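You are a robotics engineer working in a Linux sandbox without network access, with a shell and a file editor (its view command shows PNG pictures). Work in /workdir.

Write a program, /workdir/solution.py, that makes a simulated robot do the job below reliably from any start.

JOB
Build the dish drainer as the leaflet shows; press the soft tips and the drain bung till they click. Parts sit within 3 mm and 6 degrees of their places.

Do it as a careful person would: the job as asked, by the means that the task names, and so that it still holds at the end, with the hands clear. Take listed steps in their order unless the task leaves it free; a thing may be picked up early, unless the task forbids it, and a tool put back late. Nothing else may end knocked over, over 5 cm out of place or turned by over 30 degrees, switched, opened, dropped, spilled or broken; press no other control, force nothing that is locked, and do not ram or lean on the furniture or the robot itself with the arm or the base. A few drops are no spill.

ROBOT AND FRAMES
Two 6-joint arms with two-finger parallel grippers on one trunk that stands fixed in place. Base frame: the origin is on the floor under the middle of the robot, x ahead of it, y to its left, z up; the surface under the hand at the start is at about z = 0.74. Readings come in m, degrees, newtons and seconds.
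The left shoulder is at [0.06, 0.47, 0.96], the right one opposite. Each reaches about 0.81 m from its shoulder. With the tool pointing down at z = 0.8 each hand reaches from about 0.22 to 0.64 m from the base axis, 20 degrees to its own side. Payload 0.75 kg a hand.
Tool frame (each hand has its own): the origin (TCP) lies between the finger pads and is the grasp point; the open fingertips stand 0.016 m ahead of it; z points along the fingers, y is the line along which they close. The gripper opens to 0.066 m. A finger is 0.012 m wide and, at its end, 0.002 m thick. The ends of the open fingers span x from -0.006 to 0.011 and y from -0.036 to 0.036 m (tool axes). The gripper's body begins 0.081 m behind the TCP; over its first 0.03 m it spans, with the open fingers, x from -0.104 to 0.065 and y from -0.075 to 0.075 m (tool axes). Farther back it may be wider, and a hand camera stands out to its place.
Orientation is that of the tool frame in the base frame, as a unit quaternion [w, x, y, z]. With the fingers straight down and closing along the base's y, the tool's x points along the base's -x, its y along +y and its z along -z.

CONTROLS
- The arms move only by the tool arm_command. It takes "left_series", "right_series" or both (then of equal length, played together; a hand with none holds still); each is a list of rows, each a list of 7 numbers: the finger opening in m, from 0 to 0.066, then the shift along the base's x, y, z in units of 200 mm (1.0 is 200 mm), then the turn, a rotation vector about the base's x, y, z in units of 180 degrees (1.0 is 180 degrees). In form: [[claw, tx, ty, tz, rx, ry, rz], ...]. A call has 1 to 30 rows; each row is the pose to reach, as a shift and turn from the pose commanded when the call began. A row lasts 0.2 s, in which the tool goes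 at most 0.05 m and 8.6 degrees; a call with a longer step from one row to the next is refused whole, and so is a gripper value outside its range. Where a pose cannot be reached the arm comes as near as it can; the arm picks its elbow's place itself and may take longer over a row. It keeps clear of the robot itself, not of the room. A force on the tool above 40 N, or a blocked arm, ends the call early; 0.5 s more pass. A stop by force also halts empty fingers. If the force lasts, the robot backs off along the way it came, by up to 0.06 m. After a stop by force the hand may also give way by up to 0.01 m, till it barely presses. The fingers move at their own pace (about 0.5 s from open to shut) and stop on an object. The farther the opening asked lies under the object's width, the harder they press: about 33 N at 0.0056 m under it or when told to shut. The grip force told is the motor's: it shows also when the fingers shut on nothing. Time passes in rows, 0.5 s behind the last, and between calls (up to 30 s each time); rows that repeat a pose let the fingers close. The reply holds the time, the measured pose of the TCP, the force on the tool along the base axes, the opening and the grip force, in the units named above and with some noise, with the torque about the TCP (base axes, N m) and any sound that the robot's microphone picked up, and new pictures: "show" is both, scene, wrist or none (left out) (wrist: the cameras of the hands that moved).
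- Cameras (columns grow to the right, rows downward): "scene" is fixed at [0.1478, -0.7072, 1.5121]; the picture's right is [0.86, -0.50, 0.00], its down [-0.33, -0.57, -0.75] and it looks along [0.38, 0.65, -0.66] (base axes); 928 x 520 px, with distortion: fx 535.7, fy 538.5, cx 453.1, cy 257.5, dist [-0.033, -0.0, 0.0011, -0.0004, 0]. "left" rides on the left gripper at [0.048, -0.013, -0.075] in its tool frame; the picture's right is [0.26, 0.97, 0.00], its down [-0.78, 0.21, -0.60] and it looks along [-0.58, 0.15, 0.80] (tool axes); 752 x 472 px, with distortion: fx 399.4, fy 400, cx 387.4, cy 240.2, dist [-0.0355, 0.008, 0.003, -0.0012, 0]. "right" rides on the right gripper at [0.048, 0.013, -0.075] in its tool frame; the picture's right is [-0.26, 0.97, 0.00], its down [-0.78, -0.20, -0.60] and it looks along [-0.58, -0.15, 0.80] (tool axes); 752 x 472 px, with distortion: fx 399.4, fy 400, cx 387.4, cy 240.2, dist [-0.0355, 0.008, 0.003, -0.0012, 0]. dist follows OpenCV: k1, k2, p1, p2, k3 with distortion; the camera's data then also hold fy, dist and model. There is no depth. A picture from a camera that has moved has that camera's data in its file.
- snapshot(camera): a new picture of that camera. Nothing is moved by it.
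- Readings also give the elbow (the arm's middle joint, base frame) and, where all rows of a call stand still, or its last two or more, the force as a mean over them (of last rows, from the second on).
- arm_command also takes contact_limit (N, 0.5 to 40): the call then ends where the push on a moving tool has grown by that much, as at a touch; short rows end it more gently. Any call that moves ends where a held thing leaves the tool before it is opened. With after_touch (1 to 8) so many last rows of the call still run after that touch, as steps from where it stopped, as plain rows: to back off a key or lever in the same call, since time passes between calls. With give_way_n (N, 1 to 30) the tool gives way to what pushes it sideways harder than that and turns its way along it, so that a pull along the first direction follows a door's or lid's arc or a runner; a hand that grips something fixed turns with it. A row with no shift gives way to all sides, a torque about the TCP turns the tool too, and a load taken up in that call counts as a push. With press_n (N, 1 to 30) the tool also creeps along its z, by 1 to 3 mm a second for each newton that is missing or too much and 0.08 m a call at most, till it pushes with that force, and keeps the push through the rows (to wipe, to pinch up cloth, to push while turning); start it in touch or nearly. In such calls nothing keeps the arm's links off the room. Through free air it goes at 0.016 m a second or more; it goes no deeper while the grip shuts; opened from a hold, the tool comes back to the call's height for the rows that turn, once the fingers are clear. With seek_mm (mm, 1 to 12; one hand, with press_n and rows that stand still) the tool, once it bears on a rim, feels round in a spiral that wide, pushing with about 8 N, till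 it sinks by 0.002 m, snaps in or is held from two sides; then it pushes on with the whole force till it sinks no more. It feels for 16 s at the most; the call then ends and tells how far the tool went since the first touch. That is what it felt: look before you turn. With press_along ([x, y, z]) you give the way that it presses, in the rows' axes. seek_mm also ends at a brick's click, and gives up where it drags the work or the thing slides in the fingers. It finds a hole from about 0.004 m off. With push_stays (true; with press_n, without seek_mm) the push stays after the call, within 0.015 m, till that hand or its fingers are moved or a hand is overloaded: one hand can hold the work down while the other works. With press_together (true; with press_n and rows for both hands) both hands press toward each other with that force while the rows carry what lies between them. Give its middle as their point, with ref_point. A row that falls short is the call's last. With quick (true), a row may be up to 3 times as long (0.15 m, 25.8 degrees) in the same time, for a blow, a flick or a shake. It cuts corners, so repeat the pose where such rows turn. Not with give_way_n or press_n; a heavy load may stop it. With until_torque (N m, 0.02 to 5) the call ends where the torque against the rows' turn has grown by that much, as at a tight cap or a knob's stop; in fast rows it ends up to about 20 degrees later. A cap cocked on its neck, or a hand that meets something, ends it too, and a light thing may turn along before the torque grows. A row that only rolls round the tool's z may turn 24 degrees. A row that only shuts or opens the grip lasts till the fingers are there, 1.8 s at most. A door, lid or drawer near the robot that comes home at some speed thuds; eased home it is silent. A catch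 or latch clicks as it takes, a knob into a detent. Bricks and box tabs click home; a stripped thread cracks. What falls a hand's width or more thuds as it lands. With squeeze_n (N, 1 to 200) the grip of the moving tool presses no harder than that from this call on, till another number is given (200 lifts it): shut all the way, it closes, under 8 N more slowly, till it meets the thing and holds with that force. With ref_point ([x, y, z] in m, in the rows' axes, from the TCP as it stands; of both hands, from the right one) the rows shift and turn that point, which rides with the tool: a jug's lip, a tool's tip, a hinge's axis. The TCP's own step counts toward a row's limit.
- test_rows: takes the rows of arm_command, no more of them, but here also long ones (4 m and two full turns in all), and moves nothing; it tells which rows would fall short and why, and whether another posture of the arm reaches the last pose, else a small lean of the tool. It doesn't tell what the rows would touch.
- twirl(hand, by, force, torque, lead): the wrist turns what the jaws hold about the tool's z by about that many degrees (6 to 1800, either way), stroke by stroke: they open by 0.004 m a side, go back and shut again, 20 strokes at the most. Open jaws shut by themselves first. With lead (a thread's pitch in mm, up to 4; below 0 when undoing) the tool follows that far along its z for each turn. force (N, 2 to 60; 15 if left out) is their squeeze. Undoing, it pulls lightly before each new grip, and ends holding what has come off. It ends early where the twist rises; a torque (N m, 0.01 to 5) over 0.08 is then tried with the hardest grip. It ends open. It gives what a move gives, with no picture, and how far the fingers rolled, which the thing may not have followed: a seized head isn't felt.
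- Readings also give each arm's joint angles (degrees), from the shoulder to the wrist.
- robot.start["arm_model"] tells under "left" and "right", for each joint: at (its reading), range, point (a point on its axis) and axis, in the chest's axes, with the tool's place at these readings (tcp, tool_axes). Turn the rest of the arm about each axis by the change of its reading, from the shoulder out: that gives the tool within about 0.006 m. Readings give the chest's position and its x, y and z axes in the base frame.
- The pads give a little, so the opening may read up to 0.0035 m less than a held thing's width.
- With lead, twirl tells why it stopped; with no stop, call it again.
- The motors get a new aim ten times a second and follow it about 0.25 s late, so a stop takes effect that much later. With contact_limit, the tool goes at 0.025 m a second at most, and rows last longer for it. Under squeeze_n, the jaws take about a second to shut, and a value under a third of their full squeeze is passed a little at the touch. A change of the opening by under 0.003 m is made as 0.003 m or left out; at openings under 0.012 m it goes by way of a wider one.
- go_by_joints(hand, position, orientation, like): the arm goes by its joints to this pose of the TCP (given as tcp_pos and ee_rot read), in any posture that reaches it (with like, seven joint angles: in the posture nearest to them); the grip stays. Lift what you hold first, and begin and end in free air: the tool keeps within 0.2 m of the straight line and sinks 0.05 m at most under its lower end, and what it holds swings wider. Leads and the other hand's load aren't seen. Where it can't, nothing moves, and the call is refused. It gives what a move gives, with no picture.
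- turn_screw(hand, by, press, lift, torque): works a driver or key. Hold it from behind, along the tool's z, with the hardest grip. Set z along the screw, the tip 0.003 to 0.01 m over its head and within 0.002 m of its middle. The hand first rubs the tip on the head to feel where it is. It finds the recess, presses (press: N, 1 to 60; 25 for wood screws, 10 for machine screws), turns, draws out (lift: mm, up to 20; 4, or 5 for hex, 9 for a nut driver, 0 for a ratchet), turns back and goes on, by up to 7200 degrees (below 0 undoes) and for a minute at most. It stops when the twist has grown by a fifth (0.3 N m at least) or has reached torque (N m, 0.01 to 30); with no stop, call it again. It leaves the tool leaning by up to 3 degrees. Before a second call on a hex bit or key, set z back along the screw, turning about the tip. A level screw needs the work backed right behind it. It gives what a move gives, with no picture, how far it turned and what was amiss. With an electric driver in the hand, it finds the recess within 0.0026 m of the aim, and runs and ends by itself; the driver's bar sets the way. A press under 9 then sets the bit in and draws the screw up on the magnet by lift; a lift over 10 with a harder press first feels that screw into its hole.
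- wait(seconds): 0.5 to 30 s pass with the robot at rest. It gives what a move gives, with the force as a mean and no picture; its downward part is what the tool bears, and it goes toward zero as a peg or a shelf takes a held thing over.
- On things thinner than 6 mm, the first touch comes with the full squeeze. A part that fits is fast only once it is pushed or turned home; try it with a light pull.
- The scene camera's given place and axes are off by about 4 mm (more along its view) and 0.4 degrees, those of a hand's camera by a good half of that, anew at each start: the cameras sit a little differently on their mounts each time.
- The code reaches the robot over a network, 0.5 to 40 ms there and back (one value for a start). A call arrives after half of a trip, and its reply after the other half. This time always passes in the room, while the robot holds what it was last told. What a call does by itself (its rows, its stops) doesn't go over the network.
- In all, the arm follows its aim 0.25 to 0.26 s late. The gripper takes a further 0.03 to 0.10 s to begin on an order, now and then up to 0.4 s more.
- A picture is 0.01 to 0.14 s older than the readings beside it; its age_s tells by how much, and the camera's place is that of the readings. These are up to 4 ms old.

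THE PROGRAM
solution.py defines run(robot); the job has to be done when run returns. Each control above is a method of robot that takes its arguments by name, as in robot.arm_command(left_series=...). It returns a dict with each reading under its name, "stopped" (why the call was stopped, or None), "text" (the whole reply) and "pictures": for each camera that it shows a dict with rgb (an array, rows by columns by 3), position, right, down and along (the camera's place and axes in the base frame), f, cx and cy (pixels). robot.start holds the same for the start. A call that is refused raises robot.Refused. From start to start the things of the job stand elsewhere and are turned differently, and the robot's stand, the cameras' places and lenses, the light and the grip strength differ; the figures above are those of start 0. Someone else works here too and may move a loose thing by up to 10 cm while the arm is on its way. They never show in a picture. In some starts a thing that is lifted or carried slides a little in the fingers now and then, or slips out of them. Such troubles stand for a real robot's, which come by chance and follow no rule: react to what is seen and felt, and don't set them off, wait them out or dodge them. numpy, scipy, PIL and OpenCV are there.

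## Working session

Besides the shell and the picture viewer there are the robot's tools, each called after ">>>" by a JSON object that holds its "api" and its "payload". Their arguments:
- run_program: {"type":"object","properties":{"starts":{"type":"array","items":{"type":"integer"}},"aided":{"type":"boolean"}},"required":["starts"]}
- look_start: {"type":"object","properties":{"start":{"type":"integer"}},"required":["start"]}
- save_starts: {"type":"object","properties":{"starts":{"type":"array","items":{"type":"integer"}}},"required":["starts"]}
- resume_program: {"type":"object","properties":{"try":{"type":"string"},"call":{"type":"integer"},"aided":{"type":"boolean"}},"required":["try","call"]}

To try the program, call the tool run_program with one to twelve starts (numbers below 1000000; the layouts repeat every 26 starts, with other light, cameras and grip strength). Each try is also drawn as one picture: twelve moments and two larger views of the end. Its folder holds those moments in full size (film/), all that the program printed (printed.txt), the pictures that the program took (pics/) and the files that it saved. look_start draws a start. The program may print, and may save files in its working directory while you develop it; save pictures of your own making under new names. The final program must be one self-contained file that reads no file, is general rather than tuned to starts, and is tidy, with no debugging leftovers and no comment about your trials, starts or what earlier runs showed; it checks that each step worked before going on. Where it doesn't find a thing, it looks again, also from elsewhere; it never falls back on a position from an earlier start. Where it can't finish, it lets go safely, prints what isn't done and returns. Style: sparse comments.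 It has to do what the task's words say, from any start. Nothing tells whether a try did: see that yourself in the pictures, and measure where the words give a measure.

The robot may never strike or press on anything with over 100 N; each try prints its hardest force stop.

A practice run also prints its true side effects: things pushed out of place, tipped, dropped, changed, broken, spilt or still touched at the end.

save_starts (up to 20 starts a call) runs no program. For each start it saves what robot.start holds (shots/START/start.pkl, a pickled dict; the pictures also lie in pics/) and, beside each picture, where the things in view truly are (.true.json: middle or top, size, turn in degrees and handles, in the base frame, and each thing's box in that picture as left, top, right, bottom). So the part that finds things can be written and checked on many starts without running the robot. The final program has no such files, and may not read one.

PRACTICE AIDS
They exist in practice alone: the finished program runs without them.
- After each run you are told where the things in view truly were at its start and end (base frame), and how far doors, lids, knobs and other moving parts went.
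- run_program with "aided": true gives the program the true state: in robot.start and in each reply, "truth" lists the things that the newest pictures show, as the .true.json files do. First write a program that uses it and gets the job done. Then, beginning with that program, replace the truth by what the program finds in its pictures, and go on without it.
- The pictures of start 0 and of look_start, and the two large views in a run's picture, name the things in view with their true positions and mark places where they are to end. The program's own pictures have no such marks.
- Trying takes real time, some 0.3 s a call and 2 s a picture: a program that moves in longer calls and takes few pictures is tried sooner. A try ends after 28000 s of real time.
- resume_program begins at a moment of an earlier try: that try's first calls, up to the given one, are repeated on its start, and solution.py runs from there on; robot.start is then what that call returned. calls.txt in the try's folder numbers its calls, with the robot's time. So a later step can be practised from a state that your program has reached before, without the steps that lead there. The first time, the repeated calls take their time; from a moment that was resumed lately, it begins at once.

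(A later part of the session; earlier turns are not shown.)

```bash
cd /workdir; cat src/a_base.py src/d_arm.py; cat dev.py | head -80; cat rg.sh
```

```text
"""Builds the dish drainer. Places are in the kit's frame: the origin lies on the table under the tray's middle."""
import copy
import functools
import re

import cv2
import numpy as np
from numpy.linalg import norm
from scipy.sparse.csgraph import dijkstra
from scipy.spatial import cKDTree
from scipy.spatial.transform import Rotation

MM, DEG = 1e-3, np.pi / 180
EX, EY, EZ = np.eye(3)


def note(*words): pass  #D
def record(*things): pass  #D
def trace(*things): pass  #D
UNITS = np.repeat([1e3, 1 / DEG], 3)  #D
class Trouble(Exception):
    """A step did not work out."""


# ---------------------------------------------------------------- geometry (poses are 4 x 4 matrices)

def unit(v):
    v = np.asarray(v, float)
    return v / (norm(v, axis=-1, keepdims=True) + 1e-12)


def angle(a, b):
    return np.arccos(np.clip((unit(a) * unit(b)).sum(-1), -1, 1))


def about(axis, a):
    a = np.asarray(a, float)
    i, j = (axis + 1) % 3, (axis + 2) % 3
    R = np.zeros(a.shape + (3, 3))
    R[..., axis, axis] = 1
    R[..., i, i] = R[..., j, j] = np.cos(a)
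    R[..., j, i] = np.sin(a)
    R[..., i, j] = -R[..., j, i]
    return R


def rot_x(a):
    return about(0, a)


def rot_y(a):
    return about(1, a)


def rot_z(a):
    return about(2, a)


def turn(v):
    return cv2.Rodrigues(np.asarray(v, float))[0]


def turn_of(R):
    return Rotation.from_matrix(R).as_rotvec()


def nearest_rotation(M):
    U, _, V = np.linalg.svd(M)
    return U @ V


def axes(z, y):
    """Rotation with this z axis and a y axis as near as can be to the given one."""
    z = unit(z)
    x = unit(np.cross(y, z))
    return np.stack(np.broadcast_arrays(x, np.cross(z, x), z), -1)


def pose(p=(0, 0, 0), R=np.eye(3)):
    p = np.asarray(p, float)
    T = np.zeros(np.broadcast_shapes(p.shape[:-1], R.shape[:-2]) + (4, 4))
    T[..., :3, :3], T[..., :3, 3], T[..., 3, 3] = R, p, 1
    return T


def inverse(T):
    R = np.swapaxes(T[..., :3, :3], -1, -2)
    return pose(-(R @ T[..., :3, 3:])[..., 0], R)


def moved(T, P):
    """The points P carried by the pose or poses T."""
    P = np.asarray(P, float)
    if P.ndim == 1:
        return T[..., :3, :3] @ P + T[..., :3, 3]
    return P @ np.swapaxes(T[..., :3, :3], -1, -2) + T[..., None, :3, 3]


def offset(A, B):
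    """Shift and turn that take pose B to pose A."""
    return np.r_[A[:3, 3] - B[:3, 3], turn_of(A[:3, :3] @ B[:3, :3].T)]


def nudged(T, x):
    return pose(T[:3, 3] + x[:3], turn(x[3:]) @ T[:3, :3])


def raised(T, height):
    return pose(np.multiply.outer(height, EZ)) @ T


def under(P, height):
    """The place at this height under the middle of the points P."""
    return np.reshape(P, (-1, 3)).mean(0) * [1, 1, 0] + EZ * height


def backed(T, way):
    return T @ pose(np.multiply.outer(way, -EZ))


def spread(shift, turning):
    """Information matrix of a pose that is known to so many metres and radians."""
    return np.diag(1 / np.r_[np.broadcast_to(shift, 3), np.broadcast_to(turning, 3)] ** 2.)


def softened(info, doubt):
    """The information that is left when a pose has this further doubt, itself given as information."""
    return np.linalg.inv(np.linalg.inv(info + np.eye(6)) + np.linalg.inv(doubt))


def taken_at(info, point):
    """Information that holds for a turn about this point, for a turn about the origin instead."""
    A = np.eye(6)
    A[:3, 3:] = np.cross(np.eye(3), point).T
    return A.T @ info @ A


def grid(*values):
    return [a.ravel() for a in np.meshgrid(*values, indexing='ij')]


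def disc(radius, step):
    x, y = grid(*[np.arange(-int(radius / step), int(radius / step) + 1) * step] * 2)
    return np.c_[x, y, 0 * x][np.hypot(x, y) <= radius]


# Things take up room as balls (x, y, z, radius) or as convex solids with eight corners.

def balls(P, r):
    P = np.reshape(P, (-1, 3))
    return np.c_[P, np.full(len(P), r)]


def chain(P, r, step):
    """Balls along a line through the points P."""
    P = np.asarray(P, float)
    along = np.r_[0, np.cumsum(norm(np.diff(P, axis=0), axis=1))]
    at = np.linspace(0, along[-1], int(along[-1] / step) + 2)
    return balls(np.array([np.interp(at, along, c) for c in P.T]).T, r)


def carried(T, B):
    return np.c_[moved(T, B[:, :3]), B[:, 3]]


def corners(low, high):
    return np.array([[x, y, z] for x in (low[0], high[0]) for y in (low[1], high[1]) for z in (low[2], high[2])], float)


def wedge(a, b):
    """The solid between two rectangles, each given as x from, x to, y from, y to and z in mm."""
    return np.array([(r[i], r[j], r[4]) for i in (0, 1) for j in (2, 3) for r in (a, b)]) * MM


def faces(solids):
    """Outward normals and offsets of the solids' faces."""
    a, b, c = (solids[:, list(k)] for k in ((0, 4, 0, 2, 0, 1), (1, 5, 1, 3, 2, 3), (2, 6, 4, 6, 4, 5)))
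    n = unit(np.cross(b - a, c - a))
    n *= np.sign((n * (a - solids.mean(1, keepdims=True))).sum(2, keepdims=True))
    return n.astype(np.float32), -(n * a).sum(2, keepdims=True).astype(np.float32)


def skin(solids, step):
    """Points along the solids' edges."""
    first, second = np.array([(i, i + bit) for bit in (1, 2, 4) for i in range(8) if not i & bit]).T
    a, way = solids[:, first].reshape(-1, 3), (solids[:, second] - solids[:, first]).reshape(-1, 3)
    count = (norm(way, axis=1) / step).astype(int)
    edge, k = np.nonzero(np.arange(count.max(initial=0)) < count[:, None])
    return np.vstack([solids.reshape(-1, 3), a[edge] + way[edge] * ((k + 1) / (count[edge] + 1))[:, None]])


def gap(solids, P):
    """How far each point is at least from all the solids."""
    flat = np.ascontiguousarray(P.reshape(-1, 3).T, np.float32)
    least = np.full(flat.shape[1], 9, np.float32)
    for n, d in zip(*faces(solids)):
        least = np.minimum(least, (n @ flat + d).max(0))
    return least.reshape(P.shape[:-1])


def struck(solids, eye, rays, grow=0.):
    """For each ray, at how many times its length it first meets a solid; 9 if it meets none."""
    first = np.full(len(rays), 9, np.float32)
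    rays = np.ascontiguousarray(rays.T, np.float32)
    for n, d in zip(*faces(solids)):
        slope = n @ rays + 1e-9
        t = (grow - n @ eye.astype(np.float32)[:, None] - d) / slope
        enter, leave = np.where(slope < 0, t, -9).max(0), np.where(slope < 0, 9, t).min(0)
        first = np.where((enter < leave) & (enter > 0), np.minimum(first, enter), first)
    return first


# ---------------------------------------------------------------- arms

UPPER_ARM, FOREARM, WRIST = np.array([.05955, 0, .3]), .3, .1997
LOW, HIGH = np.array([-170, -95, 24, -165, 8, -168]) * DEG, np.array([170, 68.5, 160, 165, 108, 168]) * DEG
STIFFNESS = np.array([43, 265, 227, 10, 37, 10.])
SAG = np.array([0, .149, .11, .7, .26, 0]) * DEG
SLACK, SLACK_PER_LOAD = np.array([.14, .33, .22, .13, .2, .15]) * DEG, np.array([0, .09, .035, 0, 0, 0]) * DEG
WIDE = .066
FINGER = np.array([wedge((-1.6, 8.4, 0, 2.2, 16.7), (-22, 21, 0, 27, -40)), wedge((-26, 29, 4, 27, -40), (-26, 29, 6, 27, -72))])
PALM = np.array([corners(low, high) for low, high in (
    ((-23, -76, -102), (22, 76, -72)), ((-38, -40, -104), (31, 40, -73)), ((-118, -30, -137), (-30, 30, -94)),
    ((-30, -30, -225), (30, 30, -100)))]) * MM
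LINK = .036


def frames(q):
    """The hand's pose and each joint's place and axis, in the shoulder's frame."""
    R, turned = np.eye(3), []
    for joint, axis in enumerate((2, 1, 1, 2, 1, 2)):
        R = R @ about(axis, q[..., joint])
        turned.append(R)
    elbow = turned[1] @ UPPER_ARM
    wrist = elbow + turned[2][..., 2] * FOREARM
    return (pose(wrist + R[..., 2] * WRIST, R), np.stack([0 * elbow, 0 * elbow, elbow, wrist, wrist, wrist], -2),
            np.stack([M[..., axis] for M, axis in zip(turned, (2, 1, 1, 2, 1, 2))], -2))


def joints_for(T):
    """Joint angles, elbow up, for hand poses in the shoulder's frame; NaN where they are out of reach."""
    wrist = T[..., :3, 3] - T[..., :3, 2] * WRIST
    r, upper, bend = np.hypot(wrist[..., 0], wrist[..., 1]), norm(UPPER_ARM), np.arctan2(UPPER_ARM[0], UPPER_ARM[2])
    c = (r * r + wrist[..., 2] ** 2 - upper ** 2 - FOREARM ** 2) / (2 * upper * FOREARM)
    b = np.where(np.abs(c) < 1, np.arccos(np.clip(c, -1, 1)), np.nan)
    q1 = np.arctan2(wrist[..., 1], wrist[..., 0])
    q2 = np.arctan2(r, wrist[..., 2]) - np.arctan2(FOREARM * np.sin(b), upper + FOREARM * c) - bend
    M = np.swapaxes(rot_z(q1) @ rot_y(q2 + b + bend), -1, -2) @ T[..., :3, :3]
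    return np.stack([q1, q2, b + bend, np.arctan2(M[..., 1, 2], M[..., 0, 2]), np.arccos(np.clip(M[..., 2, 2], -1, 1)),
                     np.arctan2(M[..., 2, 1], -M[..., 2, 0])], -1)


def leeway(q):
    """How far the joints are from their nearest limit; negative where they are past it or out of reach."""
    return np.nan_to_num(np.minimum(q - LOW, HIGH - q).min(-1), nan=-1.)


def jacobian(q):
    T, places, spindles = frames(q)
    return np.vstack([np.cross(spindles, T[:3, 3] - places).T, spindles.T])


def loads(q):
    """Torque of the arm's own weight on each joint."""
    T, places, spindles = frames(q)
    elbow, wrist = places[..., 2, :], places[..., 3, :]
    torque = 0
    for middle, mass, joints in ((elbow / 2, 1., 2), ((elbow + wrist) / 2, 1.2, 3), (wrist + T[..., :3, 2] * .09, .9, 5)):
        torque = torque - 9.81 * mass * np.cross(spindles, middle[..., None, :] - places)[..., 2] * (np.arange(6) < joints)
    return torque


def aims_for(q, move, bias=np.zeros((2, 6))):
    """What the soft joints must be told so that they arrive at q by this move."""
    load, way = loads(q), np.clip(move / (.05 * DEG), -1, 1)
    return q - SAG * load + (SLACK + SLACK_PER_LOAD * np.abs(load)) * way + (bias[0] * (1 - way) + bias[1] * (1 + way)) / 2


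def rows_between(a, b):
    """How many rows at top speed the hand needs from joint angles a to b."""
    T = frames(np.linspace(a, b, 7))[0]
    turning = np.arccos(np.clip(((T[1:, ..., :3, :3] * T[:-1, ..., :3, :3]).sum((-1, -2)) - 1) / 2, -1, 1))
    return np.maximum(norm(np.diff(T[..., :3, 3], axis=0), axis=-1) / .046, turning / .14).max(0) * 6


def camera_mount(side):
    R = np.array([[.256 * side, -.7757, -.5769], [.9667, .2053 * side, .1529 * side], [0, -.5968, .8024]])
    return pose([.0477, -.0126 * side, -.0748], nearest_rotation(R))


@functools.lru_cache(256)
def gripper(opening, side=0):
    """The gripper's solids and points on their edges, in the hand's frame. Without a side there is room for either camera."""
    finger = FINGER + EY * opening / 2
    fingers = np.concatenate([finger, finger * [1, -1, 1]])
    camera = [corners((30, -25, -96), (65, 25, -70)) * MM]
    if side:
        camera = [moved(camera_mount(side), corners((-9, -9, -18), (9, 9, 1)) * MM), corners((30, -20 * side, -96), (48, 0, -78)) * MM]
    body = np.concatenate([PALM, camera])
    return np.concatenate([fingers, body]), np.vstack([skin(fingers[::2], .014), skin(fingers[1::2], .03), skin(body, .04)])


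def finger_edges(width):
    out = []
    for s in (1, -1):
        def at(*v):
            return (np.array(v) * MM + EY * width / 2) * [1, s, 1]
        for a, b, outward in ((at(8.39, 2.07, 16.68), at(19.04, 24.74, -36), [1, s, 1]),
                              (at(-1.58, 0, 16.68), at(-21.34, 5.44, -40), [-1, -.3 * s, 0])):
            out.append(line(a + (b - a) * .03, a + (b - a) * .8, outward, LIT, 1, step=.0012))
        out.append(line(at(-.6, 0, 16.68), at(7.4, 0, 16.68), [0, -s, .3], LIT, 1, step=.0006))
    return np.vstack(out)


def least_width(width):
    """The least opening that is read while the fingers hold a thing of this width."""
    return max(min(width, .02) * .55 - .0025, width - .02, .0003)


class Arm:
    """One arm. Its true base, joint zeros and camera mount are worked out from what its camera sees."""

    def __init__(self, robot, name):
        self.robot, self.name, self.side = robot, name, 1 if name == 'left' else -1
        s = self.side
        self.shoulder = np.add(robot.start['chest position'], robot.start['arm_model'][name]['point'][1])
        self.mount = self.nominal = camera_mount(s)
        self.zero, self.base = np.zeros(6), None
        self.errors, self.sightings, self.finger_fit = np.zeros(18), [], None
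        self.prior = np.diag(1 / np.r_[[.012] * 3, np.array([.7, .7, .7, .8, .8, .8, 2.2, 2.2, 2.2]) * DEG,
                                       [.002] * 3, [.25 * DEG] * 3] ** 2)
        self.cov = np.linalg.inv(self.prior)
        self.opening, self.held, self.grip, self.grip_info, self.grip_width = WIDE, None, None, None, 0
        self.park, self.aside = np.array([[5 * s, -25, 115, 0, 80, 0], [5 if s > 0 else -60, -22, 118, 0, 80, 0]]) * DEG
        self.read(robot.start)
        self.aim, self.bias, self.clicked = aims_for(self.q, 0), np.zeros((2, 6)), False
        self.synced, self.partner = False, None

    def read(self, reply):
        told = np.array(reply[self.name + '_joint angles'])[[0, 1, 3, 4, 5, 6]] * DEG
        q = told * [-self.side, 1, 1, -self.side, 1, -self.side]
        R = Rotation.from_quat(np.roll(reply[self.name + '_ee_rot'], -1)).as_matrix()
        miss = offset(pose(reply[self.name + '_tcp_pos'] - self.shoulder, R), frames(q)[0])
        w = np.repeat([1 / 1e-4, 1 / 1.5e-3], 3)
        self.q = q + np.linalg.lstsq(np.vstack([jacobian(q) * w[:, None], np.eye(6) / 8e-4]), np.r_[miss * w, np.zeros(6)], rcond=None)[0]
        self.width, self.time = reply[self.name + '_width'], reply['time']
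        self.carry()

    def carry(self):
        if self.held:
            self.held.T = self.hand() @ self.grip

    def doubt_grip(self):
        """The pads fix the part across them, but it may slide and turn between them."""
        self.grip_info = taken_at(spread([.002, .0008, .002], np.array([2, 5, 2]) * DEG), EZ * .008 - self.grip[:3, 3])

    def hold(self, fit):
        """Takes a fit of the held part for true, if it is a good one."""
        if fit.share > .45:
            self.grip, self.grip_info = fit.T, softened(np.linalg.inv(fit.cov), spread(.0007, .7 * DEG))
            self.carry()
        return fit.share > .45

    def hand(self, q=None):
        return self.base @ frames((self.q if q is None else q) + self.zero)[0]

    def solve(self, T):
        return joints_for(inverse(self.base) @ T) - self.zero

    def bones(self, q):
        """Places of the shoulder, elbow and wrist."""
        return moved(self.base, frames(q + self.zero)[1][..., 1:4, :])

    def solids(self, q=None, opening=None):
        q = self.q if q is None else q
        opening = round(self.width if opening is None else opening, 3)
        P = self.bones(q)
        across = np.cross(P[1] - P[0], P[2] - P[1])
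        links = [moved(pose(a, axes(b - a, across)), corners([-LINK] * 3, (LINK, LINK, norm(b - a) + LINK / 2))) for a, b in zip(P, P[1:])]
        return np.concatenate([moved(self.hand(q), gripper(opening)[0]), links])

    def place(self, kit):
        self.base = self.rough_base = inverse(kit) @ pose(self.shoulder)

    def camera(self, q):
        """The camera's pose and how it moves with the 18 errors."""
        T, places, spindles = frames(q + self.zero)
        T, places, spindles = self.base @ T, moved(self.base, places), spindles @ self.base[:3, :3].T
        C = T @ self.mount
        places, spindles = np.vstack([np.tile(self.base[:3, 3], (3, 1)), places]), np.vstack([np.eye(3), spindles])
        J = np.zeros((6, 18))
        J[:3, :3], J[:3, 3:12], J[3:, 3:12] = np.eye(3), np.cross(spindles, C[:3, 3] - places).T, spindles.T
        J[:3, 12:15] = J[3:, 15:] = T[:3, :3]
        return C, J

    def calibrate(self):
        """Fits the errors to the sightings so far; those near in time and posture count most."""
        self.sightings = self.sightings[:8] + self.sightings[8:][-22:]
        for _ in range(2 if len(self.sightings) > 8 else 4):
            H, g = self.prior.copy(), -self.prior @ self.errors
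            if self.finger_fit:
                W = softened(self.finger_fit.info, spread(.15 * MM, .08 * DEG))
                H[12:, 12:] += W
                g[12:] += W @ offset(self.finger_fit.T, self.mount)
            for age, (q, T, info) in enumerate(self.sightings[::-1]):
                C, J = self.camera(q)
                doubt = .12 + min(.4, norm(q - self.sightings[-1][0])) + .012 * age
                W, r = softened(info, spread(doubt * MM, .17 * doubt * DEG)), offset(T, C)
                W = W / (1 + r @ W @ r / 40) if len(self.sightings) > 4 else W
                H += J.T @ W @ J
                g += J.T @ W @ r
            self.cov = np.linalg.inv(H)
            self.errors = self.errors + self.cov @ g
            self.base, self.zero = nudged(self.rough_base, self.errors[:6]), self.errors[6:12]
            self.mount = nudged(self.nominal, self.errors[12:])
        self.carry()

    def fit_fingers(self, pic):
        kept, pic.T = pic.T, self.nominal
        fit = fit_camera(pic, finger_edges(self.width), spread(.002, .22 * DEG), (30, 24, 16, 10, 6, 4, 3, 2), self.mount, .06)
        pic.T = kept
        if fit.share > .45 and (not self.finger_fit or fit.support > self.finger_fit.support):
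            self.finger_fit = fit
            self.calibrate()

    def send(self, aims, **options):
        """Plays joint aims, one for each row; too long steps are split."""
        aims = np.vstack([self.aim, aims])
        counts = np.ceil(rows_between(aims[:-1], aims[1:]) * .95 + 1e-6).astype(int)
        aims = np.vstack([np.linspace(a, b, n + 1)[1:] for a, b, n in zip(aims, aims[1:], counts)])
        for first in range(0, len(aims), 30):
            start, piece = frames(self.aim)[0], aims[first:first + 30]
            rows = [np.r_[self.opening, offset(T, start) / np.repeat([.2, np.pi], 3)].tolist() for T in frames(piece)[0]]
            reply = self.robot.arm_command(**{self.name + '_series': rows}, **(options if first + 30 >= len(aims) else {}))
            self.read(reply)
            self.aim = piece[-1]
            for sound in re.findall('snap|click|pop', str(reply.get('heard'))):
                self.clicked = sound != 'pop'
            if reply['stopped']:
                for arm in (self, self.partner):  # a stop makes both arms count from where they are
                    arm.read(reply)
                    arm.aim, arm.synced = arm.q, False
                break
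        return reply

    def sync(self):
        """Tells the arm a pose outright, so that it is known what later rows count from."""
        aim = aims_for(self.q, 0)
        T = frames(aim)[0]
        self.read(self.robot.go_by_joints(hand=self.name, position=(T[:3, 3] + self.shoulder).tolist(),
                                          orientation=np.roll(Rotation.from_matrix(T[:3, :3]).as_quat(), 1).tolist()))
        self.aim, self.synced = aim, True

    def follow(self, path, pace=1., free=True, **options):
        """Goes from one set of joint angles to the next and eases to a halt. Free moves teach it the joints' friction."""
        aims = []
        for a, b in zip([self.q] + path, path):
            steps = np.linspace(0, 1, int(rows_between(a, b) / pace) + 2)
            if b is path[-1]:
                steps = np.r_[steps[:-1], 1 - steps[1] * np.array([.4, .1] if len(steps) > 2 else []), 1, 1]
            aims.append(aims_for(a + np.outer(steps, b - a), b - a, self.bias))
        reply = self.send(np.vstack(aims), **options)
        if reply['stopped']:
            raise Trouble(f'the {self.name} arm was stopped: {reply["stopped"]}')
        if free:
            self.learn(self.q - a, b - a)
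        return reply

    def learn(self, made, meant):
        spare = np.clip(self.aim - aims_for(self.q, meant), -.6 * DEG, .6 * DEG)
        for joint in np.nonzero((np.abs(meant) > .05 * DEG) | (np.abs(made) > .05 * DEG))[0]:
            way = int(meant[joint] > 0)
            self.bias[way, joint] += .3 * (spare[joint] - self.bias[way, joint])

    def reach(self, T):
        q = self.solve(T)
        if leeway(q) < -3 * DEG or np.abs(q - self.q).max() > 1.2:
            raise Trouble(f'the {self.name} arm cannot reach on')
        return q

    def slide(self, T, pace=.25, free=True, **options):
        """Takes the hand to the pose T in a straight line."""
        start = self.hand()
        way = offset(T, start)
        steps = np.linspace(0, 1, int(max(norm(way[:3]) / .046, norm(way[3:]) / .14) / pace) + 2)
        steps = np.r_[steps[:-1], [1 - steps[1] / 3] * (len(steps) > 2), 1]
        self.reach(T)
        Q = np.array([self.reach(nudged(start, way * s)) for s in steps])
        meant = np.gradient(Q, steps, axis=0)
        reply = self.send(aims_for(Q, meant, self.bias)[np.r_[:len(Q), -1]], **options)
        if reply['stopped']:
            raise Trouble(f'the {self.name} arm was stopped: {reply["stopped"]}')
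        trace(self.name, free, Q[0], Q[-1], meant[-1], self.aim, self.q, self.bias.copy())  #D
        if free:
            self.learn(self.q - Q[0], meant[-1])
        return reply

    def settle(self, T, point=np.zeros(3), within=.0008, height=.6):
        """Brings the hand to the pose T till this point of it is near enough to its place; height weighs the error in z."""
        for _ in range(4):
            miss = moved(self.hand(), point) - moved(T, point)
            note('   settle', miss * 1e3)  #D
            if norm(miss * [1, 1, height]) < within:
                break
            self.slide(T)

    def softness(self):
        """How far the hand gives upward for each newton."""
        return (jacobian(self.q)[2] ** 2 / STIFFNESS).sum()

    def lean(self, T, force):
        """Goes to the pose T and bears straight down with this further force on what holds against it."""
        q = self.reach(T)
        aim = aims_for(q, q - self.q, self.bias) + jacobian(q)[:3].T @ (-EZ * force) / STIFFNESS
        rows = 2 + int(norm(T[:3, 3] - self.hand()[:3, 3]) / .008)
        return self.send(np.linspace(self.aim, aim, rows + 1)[np.r_[1:rows + 1, rows]])

    def ease(self):
        """Stops leaning."""
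        self.send([aims_for(self.q, 0, self.bias)] * 2)

    def open(self, opening, **options):
        self.opening = min(opening, WIDE)
        return self.send([self.aim] * 3, **options)
import os
os.environ['OMP_NUM_THREADS']=os.environ['OPENBLAS_NUM_THREADS']='1'
import pickle,glob,json,sys,time
def load(*fs,g=None):
    for f in fs: exec(compile(open(f).read(),f,'exec'),g if g is not None else globals())
load(*sorted(glob.glob('/workdir/src/[a-w]_*.py')))
cv2.setNumThreads(1)
np.set_printoptions(precision=2,suppress=True,linewidth=190)
def bgr(pic,gain=1.3,sc=1): return cv2.resize(cv2.convertScaleAbs(pic.rgb[:,:,::-1],alpha=gain),None,fx=sc,fy=sc,interpolation=cv2.INTER_CUBIC)
def draw(pic,E,im=None,gain=1.3,sc=1,col=None):
    if im is None: im=bgr(pic,gain,sc)
    if len(E)==0: return im
    uv,n,w=in_picture(pic,E); f,_,g,_=match(pic,E,3)
    for a,b,k in zip(uv,f,g):
        c=col or ((0,255,0) if k>0 and norm(a-b)<1.2 else (0,0,255))
        cv2.circle(im,tuple(np.round(((a+.5)*sc-.5)*16).astype(int)),10,c,-1,cv2.LINE_AA,4)
    return im
def crop(im,pic,P,r,sc=1):
    u,v=np.round((pic.project(P)+.5)*sc).astype(int); r=int(r*sc); u=int(np.clip(u,0,im.shape[1])); v=int(np.clip(v,0,im.shape[0]))
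    return np.pad(im,((r,r),(r,r),(0,0)))[v:v+2*r,u:u+2*r].copy()
def sheet(ims,cols,name='v/a.png',sc=1):
    ims=[cv2.resize(i,None,fx=sc,fy=sc,interpolation=cv2.INTER_AREA) if sc!=1 else i for i in ims]
    H=max(i.shape[0] for i in ims);W=max(i.shape[1] for i in ims)
    ims=[np.pad(i,((0,H-i.shape[0]),(0,W-i.shape[1]),(0,0))) for i in ims]
    while len(ims)%cols: ims.append(ims[0]*0)
    cv2.imwrite('/workdir/'+name,np.vstack([np.hstack(ims[i:i+cols]) for i in range(0,len(ims),cols)]))
def label(im,t,s=.5): im=np.ascontiguousarray(im); cv2.putText(im,str(t),(3,14),0,s,(0,0,255),1,cv2.LINE_AA); return im
def start(s): return pickle.load(open(f'/workdir/shots/{s}/start.pkl','rb'))
def kit_true(s): s%=26; return pose([.528+.05*(s in(14,18)),.003+.05*(s in(6,18,23)),.74])
def pics(run):
    out=[]
    for d in pickle.load(open(f'/workdir/runs/{run}/pics.pkl','rb')):
        p=Picture(d['data']); p.T=d['T']; p.__dict__.update({k:v for k,v in d.items() if k not in('data','w')}); p.widths=d['w']; out.append(p)
    return out
def stream(f):
    with open(f,'rb') as h:
        while True:
            try: yield pickle.load(h)
            except Exception: return
def dump(run,only=None):
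    """pictures of a run by call number"""
    run=run if '/' in run else '/workdir/runs/'+run; out={}
    files=sorted((f for f in glob.glob(run+'/pics/*.png') if not os.path.basename(f).startswith('000')),key=lambda f:int(os.path.basename(f).split('_')[0])); k=0
    for d in stream(run+'/dump.pkl'):
        j=k
        while j<len(files) and not(files[j].endswith(d['name']+'.png') and np.allclose(json.load(open(files[j][:-3]+'json'))['position'],d['data']['position'],atol=2e-4)): j+=1
        if j==len(files): print('no picture',d['n'],d['name']); continue
        f=[files[j]]; k=j+1
        if only is not None and d['n'] not in only: continue
        p=Picture(dict(d['data'],rgb=cv2.imread(f[0])[:,:,::-1].copy())); p.T=d['T']; p.__dict__.update({k:v for k,v in d.items() if k not in('data',)})
        S=d['solids']
        p.cover(np.concatenate([S['left'][:4] if d['name']=='left' else S['left'],S['right'][:4] if d['name']=='right' else S['right'],[d['leaflet']] if d['name']!='scene' or d['leaflet'][:,2].max()>.281 else S['left'][:1]]))
        out[d['n']]=p
    return out
SH=dict(tip=Tip(),bung=Bung(),peg=Peg(),hoop=Hoop(),teal=Cup(True),white=Cup(False),div=Divider())
BYNAME={s.name:s for s in SH.values()}
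def overlay(V,shape,T,r=50,sc=3,gain=1.4,size=None):
    c=moved(T,shape.middle); out=[]
    for p in V:
        rr=size and shape.size*1.25*p.f[0]/p.local(c)[2]; s=size/2/rr if size else sc
        out.append(crop(draw(p,seen_edges(p,shape.edges,T),gain=gain,sc=s),p,c,rr or r,s))
    return out
def near(V,shape,T,n=4):
    c=moved(T,shape.middle); W=[p for p in V if p.shows(moved(T,shape.hull)).mean()>.85]
    return sorted(W,key=lambda p:norm(p.eye-c))[:n]
def things(s):
    out=json.load(open(glob.glob(f'/workdir/shots/{s%26}/pics/*scene*.true.json')[0]))['things']; K=inverse(kit_true(s))
    for t in out: t['c']=moved(K,t['centre'])
    return out
#!/bin/bash
# rg.sh run from to [drop]
awk -v a=$2 -v b=$3 '$1>=a && $1<=b' /workdir/runs/$1/log.txt | grep -vE "${4:-travel|  look|settle}" | sed -E 's/  +/ /g; s/\[ /[/g' | cut -c1-${W:-170}
```

```bash
cd /workdir; cat src/f_room.py src/g_plan.py
```

```text
# ---------------------------------------------------------------- keeping clear of things

class Part:
    """A part, its pose T (None while it is lost), the poses where it may be found then, and the seat that it is built into.
    handy is a pose in which it was found to stay within reach."""

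    def __init__(self, shape, T=None):
        self.shape, self.T, self.former, self.seat, self.handy = shape, T, [], None, None
        self.info, self.sure, self.vain_searches = spread(.004, 10 * DEG), False, 0

    def lose(self):
        self.former, self.T, self.sure = [self.T] + self.former[:1], None, False

    @property
    def middle(self):
        return moved(self.T, self.shape.middle)


class Room:
    def __init__(self, arms, kit, eye):
        self.arms, self.parts, self.fixed, self.wary, self.dice = arms, [], fixtures(), True, np.random.default_rng(0)
        self.floors = np.array([corners((-.34, -.7, -.3), (.5, .7, 0)), corners(np.r_[BOARD_LOW, -.1], np.r_[BOARD_HIGH, BOARD]),
                                corners(np.r_[-TRAY_HALF, -.1], np.r_[TRAY_HALF, FLOOR])])
        robot = np.array([corners((-.3, -.7, 0), (.18, .7, .85)), corners((-.3, -.24, 0), (.13, .24, 2)), corners(eye - .06, eye + .06)])
        self.walls = np.concatenate([[corners((.44, -1, 0), (1, 1, 2)), corners((-1, .62, 0), (1, 1, 2)), corners((-.34, -2, 0), (1, -.64, .16))],
                                     moved(inverse(kit), robot.reshape(-1, 3)).reshape(-1, 8, 3)])
        self.leaflet = corners((.18, -.34, 0), (.44, .34, .28))

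    def things(self, *without):
        """Balls of the parts, those in the hands included."""
        return np.vstack([np.zeros((0, 4))] + [carried(p.T, p.shape.solid) for p in self.parts if p.T is not None and p not in without])

    def intrusion(self, part, T):
        """How deep the part would lie in other things if it had the pose T."""
        own, B = carried(T, part.shape.solid), np.vstack([self.fixed, self.things(part)])
        d, j = cKDTree(B[:, :3]).query(own[:, :3], 3)
        return max((own[:, 3:] + B[j, 3] - d).max(), (own[:, 3] - gap(self.leaflet[None], own[:, :3])).max())

    def clearance(self, arm, Q, opening, without=(), loaded=True, other=None, berth=.012):
        """How far the arm stays from everything at the joint angles Q, up to 30 mm.
        other gives the other arm's solids, if not those that it has now; it is given a further berth."""
        other = arm.partner.solids() if other is None else other
        H, bones = arm.hand(Q), arm.bones(Q)
        solids, points = gripper(round(opening, 3), arm.side)
        B = np.vstack([self.fixed, self.things(arm.held, *without), balls(skin(other[:-2], .025), berth)])
        middle = moved(H, EZ * -.08)
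        B = B[((B[:, :3] > middle.min(0) - .2) & (B[:, :3] < middle.max(0) + .2)).all(1)]
        least = np.full(len(Q), .03)
        for first in range(0, len(Q), 200):
            X = moved(inverse(H[first:first + 200]).astype(np.float32), B[:, :3])
            i, j = np.nonzero((X[..., 2] < .06) & (X[..., 2] > -.26) & (np.abs(X[..., 1]) < .12) & (np.abs(X[..., 0] + .025) < .135))
            np.minimum.at(least, first + i, gap(solids, X[i, j]) - B[j, 3])
        along = np.linspace(0, 1, 8)[:, None]
        own = [(bones[:, 1:2] + (bones[:, 2:] - bones[:, 1:2]) * along, np.full(8, LINK))]
        if arm.held and loaded:
            own.append((moved(H @ arm.grip, arm.held.shape.solid[:, :3]), arm.held.shape.solid[:, 3]))
        tree = cKDTree(np.vstack([B[:, :3], EZ * 9]))
        for P, r in own:
            d, j = tree.query(P, 3, distance_upper_bound=r.max() + .04)
            least = np.minimum(least, (d - np.r_[B[:, 3], 0, 0][j] - r[:, None]).min((1, 2)))
        fixed = np.concatenate([self.floors, self.walls, [self.leaflet]] + [[corners((-.34, -.62, 0), (.3, .62, .125))]] * self.wary)
        for P, r in own + [(moved(H, points), 0)]:
            least = np.minimum(least, (gap(fixed, P) - r).min(1))
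            if len(other):
                least = np.minimum(least, (gap(other, P) - r).min(1) - berth)
        return least

    def path(self, arm, goal, opening, margin=.014, scatter=0, **options):
        """Joint angles by way of which the arm gets to the goal, or None. It may try so many random ones near each end."""
        ends = np.array([arm.q, goal])
        spare = np.minimum(self.clearance(arm, ends, opening, **options) - .003, margin)
        tips = arm.hand(ends)[:, :3, 3]
        nodes = [ends, [arm.park]] + [ends + (arm.park - ends) * s for s in (.25, .5, np.array([0, .5, .3, 0, 0, 0]))]
        for up, back in ((.04, 0), (.09, 0), (.15, 0), (.03, .05), (.08, .08)):
            nodes.append(arm.solve(raised(backed(arm.hand(ends), back), up)))
        nodes = np.vstack(nodes)
        nodes = np.vstack([nodes, (nodes[:, None] + nodes[None, :2]).reshape(-1, 6) / 2 - np.array([0, .25, 0, 0, 0, 0])])
        scattered = ends + self.dice.normal([0, -.15, 0, 0, 0, 0], [.25, .2, .2, .4, .3, .7], (scatter, 2, 6))
        nodes = np.vstack([nodes, scattered.reshape(-1, 6)])
        nodes = nodes[(leeway(nodes) > 0) | (np.arange(len(nodes)) < 2)]
        nodes = nodes[(self.clearance(arm, nodes, opening, **options) > margin * .7) | (np.arange(len(nodes)) < 2)]
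        length = rows_between(*np.broadcast_arrays(nodes[:, None], nodes[None])) + 3
        tried = set()
        while len(tried) < 150 + 5 * scatter:
            before = dijkstra(length, indices=1, return_predecessors=True)[1]
            way = [0]
            while way[-1] > 1 or len(way) == 1:
                way.append(before[way[-1]])
            if way[-1] < 0:
                break
            for a, b in zip(way, way[1:]):
                if (a, b) not in tried:
                    tried.add((a, b))
                    Q = np.linspace(nodes[a], nodes[b], int(np.abs(nodes[b] - nodes[a]) @ [.7, .6, .5, .2, .3, .13] / .016) + 3)
                    need = (spare + .25 * norm(arm.hand(Q)[:, None, :3, 3] - tips, axis=2)).min(1)
                    if (self.clearance(arm, Q, opening, **options) < np.minimum(need, margin)).any():
                        length[a, b] = length[b, a] = 0
                        break
            else:
                return list(nodes[way[1:]])
        return None


# ---------------------------------------------------------------- choosing grasps

LEAD, SHORT, LIFT, CHANGE, STRETCH = .045, .03, .042, 2., -1.1 * DEG
NOBODY = np.zeros((0, 8, 3))


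class Seat:
    """Where one of the parts goes, how deep it goes in, by how many degrees it can lean there and whether it clicks.
    With a base, the place rides on the part in that seat."""

    def __init__(self, name, parts, place, depth, lean, clicks=False, base=None):
        self.name, self.parts, self.place, self.depth, self.clicks, self.base = name, parts, place, depth, clicks, base
        self.info = spread([.0012, .0012, .0006], np.array([lean, lean, 4]) * DEG)

    @property
    def part(self):
        return next((part for part in self.parts if part.seat is self), None)

    @property
    def T(self):
        return (self.base.part.T if self.base.part else self.base.T) @ pose(self.place) if self.base else pose(self.place)

    def home(self, part):
        return min(self.T @ part.shape.spins, key=lambda T: norm(T - part.T))

    def steady(self, part):
        """Draws what is known of the part's pose toward what the seat allows."""
        part.info = part.info + self.info
        part.T = nudged(part.T, np.linalg.solve(part.info, self.info @ offset(self.home(part), part.T)))


def strain(Q):
    return 4 * DEG / (leeway(Q) + 2 * DEG) + (13 * DEG / Q[..., 4]) ** 3 + .06 * (np.abs(Q[..., 3]) + np.abs(Q[..., 5]))


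class Plan:
    """Ways to get a part into a seat, by setting it down or passing it on where one grasp will not do."""

    def __init__(self, room, part, seat=None):
        self.room, self.part, self.seat, self.shape, self.lays = room, part, seat, part.shape, None
        self.ahead = seat and {arm: self.table(arm, seat.T[None], seat.depth + .02)[0][0] for arm in room.arms}

    def rate(self, arm, H, widths, lift, lead=LEAD, without=(), held=False, approach=backed, bend=.5 * DEG):
        """The cost of handling the part with the hand at the poses H. A grasp that is yet to be made needs some room to spare."""
        widths, cost = np.broadcast_to(widths, H.shape[:-2]), np.full(H.shape[:-2], np.inf)
        spare, bend = (-.001, -DEG) if held else (.0012, bend)
        tips = H[..., 2, 3] + .015 * H[..., 2, 2] - (widths + PLAY) / 2 * np.abs(H[..., 2, 1])
        at = np.nonzero((H[..., 2, 2] < .3) & (tips > ground(H[..., :3, 3]) - .002))
        Q = arm.solve(np.stack([H[at], approach(H[at], lead), raised(H[at], lift)]))
        good = (leeway(Q) > bend).all(0) & (np.abs(Q[1:] - Q[0]) < .7).all((0, 2))
        for width in np.unique(widths[at][good]):
            own, least = np.nonzero(good & (widths[at] == width))[0], .03
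            for stage, more in zip(Q, (0, .001, .001)):
                if len(own):
                    least = np.minimum(least, self.room.clearance(arm, stage[own], min(width + PLAY, WIDE), [self.part, *without], False, NOBODY) - more)
                    own, least = own[least > spare], least[least > spare]
            cost[tuple(a[own] for a in at)] = .003 / (np.maximum(least, 0) + .001) - 2000 * np.minimum(least, 0) + strain(Q[:, own]).max(0)
        return cost

    def table(self, arm, poses, lift, held=False):
        """For each pose of the part and each grasp, or the one that it is held with: the cost of handling it there, and the best spin."""
        shape = self.shape
        grasps, widths, costs = (inverse(arm.grip)[None], np.array([arm.grip_width]), 0) if held else (shape.grasps, shape.widths, shape.costs)
        cost = self.rate(arm, poses[:, None, None] @ (shape.spins[None] @ grasps[:, None]), widths[:, None], lift, held=held)
        return cost.min(2) + costs, cost.argmin(2)

    def free_spots(self):
        x, y = grid(np.arange(-.25, -.13, .015), np.arange(-.4, .4, .02))
        B = np.vstack([self.room.fixed, self.room.things(self.part)])
        room = np.minimum(cKDTree(B[:, :2]).query(np.c_[x, y])[0], BOARD_LOW[0] - x + .015) - self.shape.size
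        middle = np.mean([arm.base[1, 3] for arm in self.room.arms])
        best = {np.argmin(np.abs(y - middle - side) + np.abs(x + .19) + 6 * np.maximum(.06 - room, 0)) for side in (0, -.17, .17)}
        return np.c_[x, y, 0 * x][[i for i in best if room[i] > .02]]

    def widen(self):
        """Allows for one more change of grasp."""
        shape, arms = self.shape, self.room.arms
        if shape.lays:
            if self.lays is None:
                turned = np.concatenate([shape.yaws(rest, 20 * DEG) for rest in shape.rests[:shape.lays]])
                self.lays = shape.set_down((pose(self.free_spots())[:, None] @ turned).reshape(-1, 4, 4))
                self.at_lays = {arm: self.table(arm, self.lays, LIFT)[0] for arm in arms}
            self.from_lays = np.min([(self.at_lays[arm] + self.ahead[arm]).min(1) for arm in arms], 0) + CHANGE + .3 * (self.lays[:, 2, 2] < .9)
            further = {arm: (self.at_lays[arm] + self.from_lays[:, None]).min(0, initial=np.inf) for arm in arms}
        else:
            P = shape.grasps[:, :3, 3] + shape.grasps[:, :3, 2] * .008
            apart = norm(P[:, None] - P[None], axis=2)
            crowding = np.where(apart > .029, .03 / np.maximum(apart, .01), np.inf)
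            further = {arm: (crowding + self.ahead[arm.partner]).min(1) + CHANGE for arm in arms}
        self.before, self.ahead = self.ahead, {arm: np.minimum(self.ahead[arm], further[arm]) for arm in arms}

    def pick(self):
        """The arm, grasp and width with which to take the part, or None."""
        shape, arms = self.shape, self.room.arms
        tables = [self.table(arm, self.part.T[None], LIFT) for arm in arms]
        here, spins = np.array([t[0][0] for t in tables]), np.array([t[1][0] for t in tables])
        total = here + [self.ahead[arm] for arm in arms]
        for changes in range(2):
            if total.min() < 4.5 + 3.5 * changes:
                break
            self.widen()
            hoped = here + [self.ahead[arm] for arm in arms]
            if shape.lays:
                total = hoped
            for a, k in zip(*np.unravel_index(hoped.argsort(None)[:14], hoped.shape)):
                if hoped[a, k] < total.min():
                    total[a, k] = min(total[a, k], here[a, k] + self.passing(arms[a], inverse(shape.grasps[k]), shape.widths[k])[0] - .5)
        a, k = np.unravel_index(total.argmin(), total.shape)
        self.cost = total[a, k]
        return (arms[a], shape.spins[spins[a, k]] @ shape.grasps[k], shape.widths[k]) if total[a, k] < np.inf else None

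    def pinching(self, arm, count=150000):
        """Hand poses, drawn at random, in which this arm can pinch the part; their widths and what speaks against each."""
        shape, T, dice = self.shape, self.part.T, self.room.dice
        away = self.part.middle - arm.base[:3, 3]
        bearing, tilt = np.arctan2(away[1], away[0]) + dice.normal(0, 35 * DEG, count), dice.uniform(5, 80, count) * DEG
        pointing = np.c_[np.sin(tilt) * np.cos(bearing), np.sin(tilt) * np.sin(bearing), -np.cos(tilt)]
        level = unit(np.cross(EZ, pointing)) * dice.choice([1, -1], (count, 1))
        best = dice.choice(shape.flats, count) @ T[:3, :3].T if len(shape.flats) else level
        slant = 1 if len(shape.flats) else 2
        R = axes(pointing, best) @ rot_z(dice.normal(0, 7 * DEG * slant, count))
        skew, reach, k = angle(R[..., 1], best) / slant, dice.integers(4, size=count), dice.integers(len(shape.pinches), size=count)
        depth, up = np.array([(.0095, 0), (.013, 0), (.013, .003), (.015, .003)])[reach].T
        H = pose(moved(T, shape.pinches)[k] + np.outer(up, EZ) - R[..., 0] * .003 - R[..., 2] * depth[:, None], R)
        kept = np.nonzero(skew < 18 * DEG)[0]
        kept = kept[leeway(arm.solve(H[kept])) > STRETCH][:8000]
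        widths = np.ceil(np.ptp(R[kept, :, 1] @ T[:3, :3] @ shape.hull.T, axis=1) / .004 - .2) * .004
        widths = np.full(len(kept), shape.widths[0]) if len(shape.flats) else widths
        return H[kept], widths, 20 * widths + (6 * skew + .5 * reach ** 1.5 + .5 * k / len(shape.pinches))[kept]

    def fetch(self, without=()):
        """A makeshift grasp with which to move the part to a free spot: the arm, grasp, width and the part's new pose, or None."""
        shape, T, options = self.shape, self.part.T, []
        self.cost = np.inf
        for arm in (arm for arm in self.room.arms if not arm.held):
            H, widths, cost = self.pinching(arm)
            cost += self.rate(arm, H, widths, LIFT, SHORT, without, approach=shape.approach, bend=STRETCH)
            options += [(cost[i], arm, H[i], widths[i]) for i in np.nonzero(cost < np.inf)[0]]
        spots, ways = self.free_spots(), np.array([0, .01, .02, .04])
        for cost, arm, H, width in sorted(options, key=lambda option: option[0])[:400]:
            if shape.fits(inverse(T) @ np.concatenate([backed(H, ways), shape.approach(H, ways)]), min(width + PLAY, WIDE), .0015):
                place = self.place_for(arm, inverse(T) @ H, width, spots)
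                if place is not None:
                    self.cost = cost
                    return arm, inverse(T) @ H, width, place
        return None

    def place_for(self, arm, grasp, width, spots, rests=None):
        """A pose at one of the spots in which this grasp can set the part down, or None. Without rests it stays tilted as it is."""
        rests = [pose(-self.part.middle) @ self.part.T] if rests is None else rests
        turned = (pose(R=rot_z(np.arange(0, 360, 15) * DEG))[:, None] @ rests).reshape(-1, 4, 4)
        poses = self.shape.set_down((pose(spots)[:, None] @ turned).reshape(-1, 4, 4))
        for height in (0, .004, .012) if arm.held else (0,):
            cost = self.rate(arm, raised(poses, height) @ grasp, width, LIFT, SHORT, held=bool(arm.held))
            if (cost < np.inf).any():
                return raised(poses[cost.argmin()], height)
        return None

    def onward(self, arm):
        """What to do with the part in this hand: ('seat', pose), ('lay', pose), ('pass', how) or None."""
        cost, spin = self.table(arm, self.seat.T[None], self.seat.depth + .02, True)
        best = cost[0, 0], ('seat', self.seat.T @ self.shape.spins[spin[0, 0]])
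        for changes in range(2):
            if best[0] < 3.5 + 3.5 * changes:
                break
            self.widen()
            if self.shape.lays and not len(self.lays):
                break
            if self.shape.lays:
                cost, spin = self.table(arm, self.lays, LIFT, True)
                i = (cost[:, 0] + self.from_lays).argmin()
                other = cost[i, 0] + self.from_lays[i], ('lay', self.lays[i] @ self.shape.spins[spin[i, 0]])
            else:
                other = self.passing(arm, arm.grip, arm.grip_width)
            best = min(best, other, key=lambda option: option[0])
        self.cost = best[0]
        return best[1] if best[0] < np.inf else None

    def passing(self, giver, grip, width, after=None):
        """Cost of a handover, with the giver's joint angles and the taker's grasp and width. after: what each grasp costs the taker later."""
        room, shape, taker = self.room, self.shape, giver.partner
        after = self.before[taker] if after is None else after
        k, s = grid(np.nonzero((after < np.inf) & (shape.widths == shape.widths[0]))[0], np.arange(0, len(shape.spins), 1 + len(shape.spins) // 20))
        G = shape.spins[s] @ shape.grasps[k]
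        meeting = grip @ G
        (giving, given), (taking, taken) = gripper(width + PLAY), gripper(shape.widths[0] + PLAY)
        clear = np.minimum(gap(giving, moved(meeting, taken)).min(1), gap(taking, moved(inverse(meeting), given)).min(1))
        cost = after[k] + CHANGE + np.where(clear > .005, .01 / np.maximum(clear, .001), np.inf)
        middle = np.mean([arm.base[:3, 3] for arm in room.arms], 0)
        bearing, tilt, roll = grid(np.arange(-120, 121, 20) * DEG, np.arange(0, 106, 15) * DEG, np.arange(0, 360, 20) * DEG)
        places = middle + np.c_[tuple(grid((.32, .42), (-.08, 0, .08), (.03,)))]
        H = pose(places[:, None], rot_z(bearing) @ rot_y(np.pi - tilt) @ rot_z(roll)).reshape(-1, 4, 4)
        H = H[(leeway(giver.solve(np.stack([H, backed(H, LEAD)]))) > 4 * DEG).all(0)]
        own, options = giver.solve(H), []
        for i in np.argsort(cost)[:min(16, (cost < np.inf).sum())]:
            Q = taker.solve(np.stack([H @ meeting[i], backed(H @ meeting[i], LEAD + .01)]))
            total = np.where((leeway(Q) > 4 * DEG).all(0), cost[i] + np.abs(strain(Q)).max(0) + strain(own), np.inf)
            options += [(total[j], i, own[j], Q[:, j]) for j in np.argsort(total)[:3] if total[j] < np.inf]
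        for total, i, q, Q in sorted(options, key=lambda option: option[0])[:20]:
            if room.clearance(giver, q[None], width + PLAY, other=NOBODY)[0] > .02 and \
                    room.clearance(taker, Q, shape.widths[0] + PLAY, [self.part], other=giver.solids(q, width), berth=0).min() > .005:
                return total, ('pass', (q, G[i], shape.widths[0]))
        return np.inf, None
```

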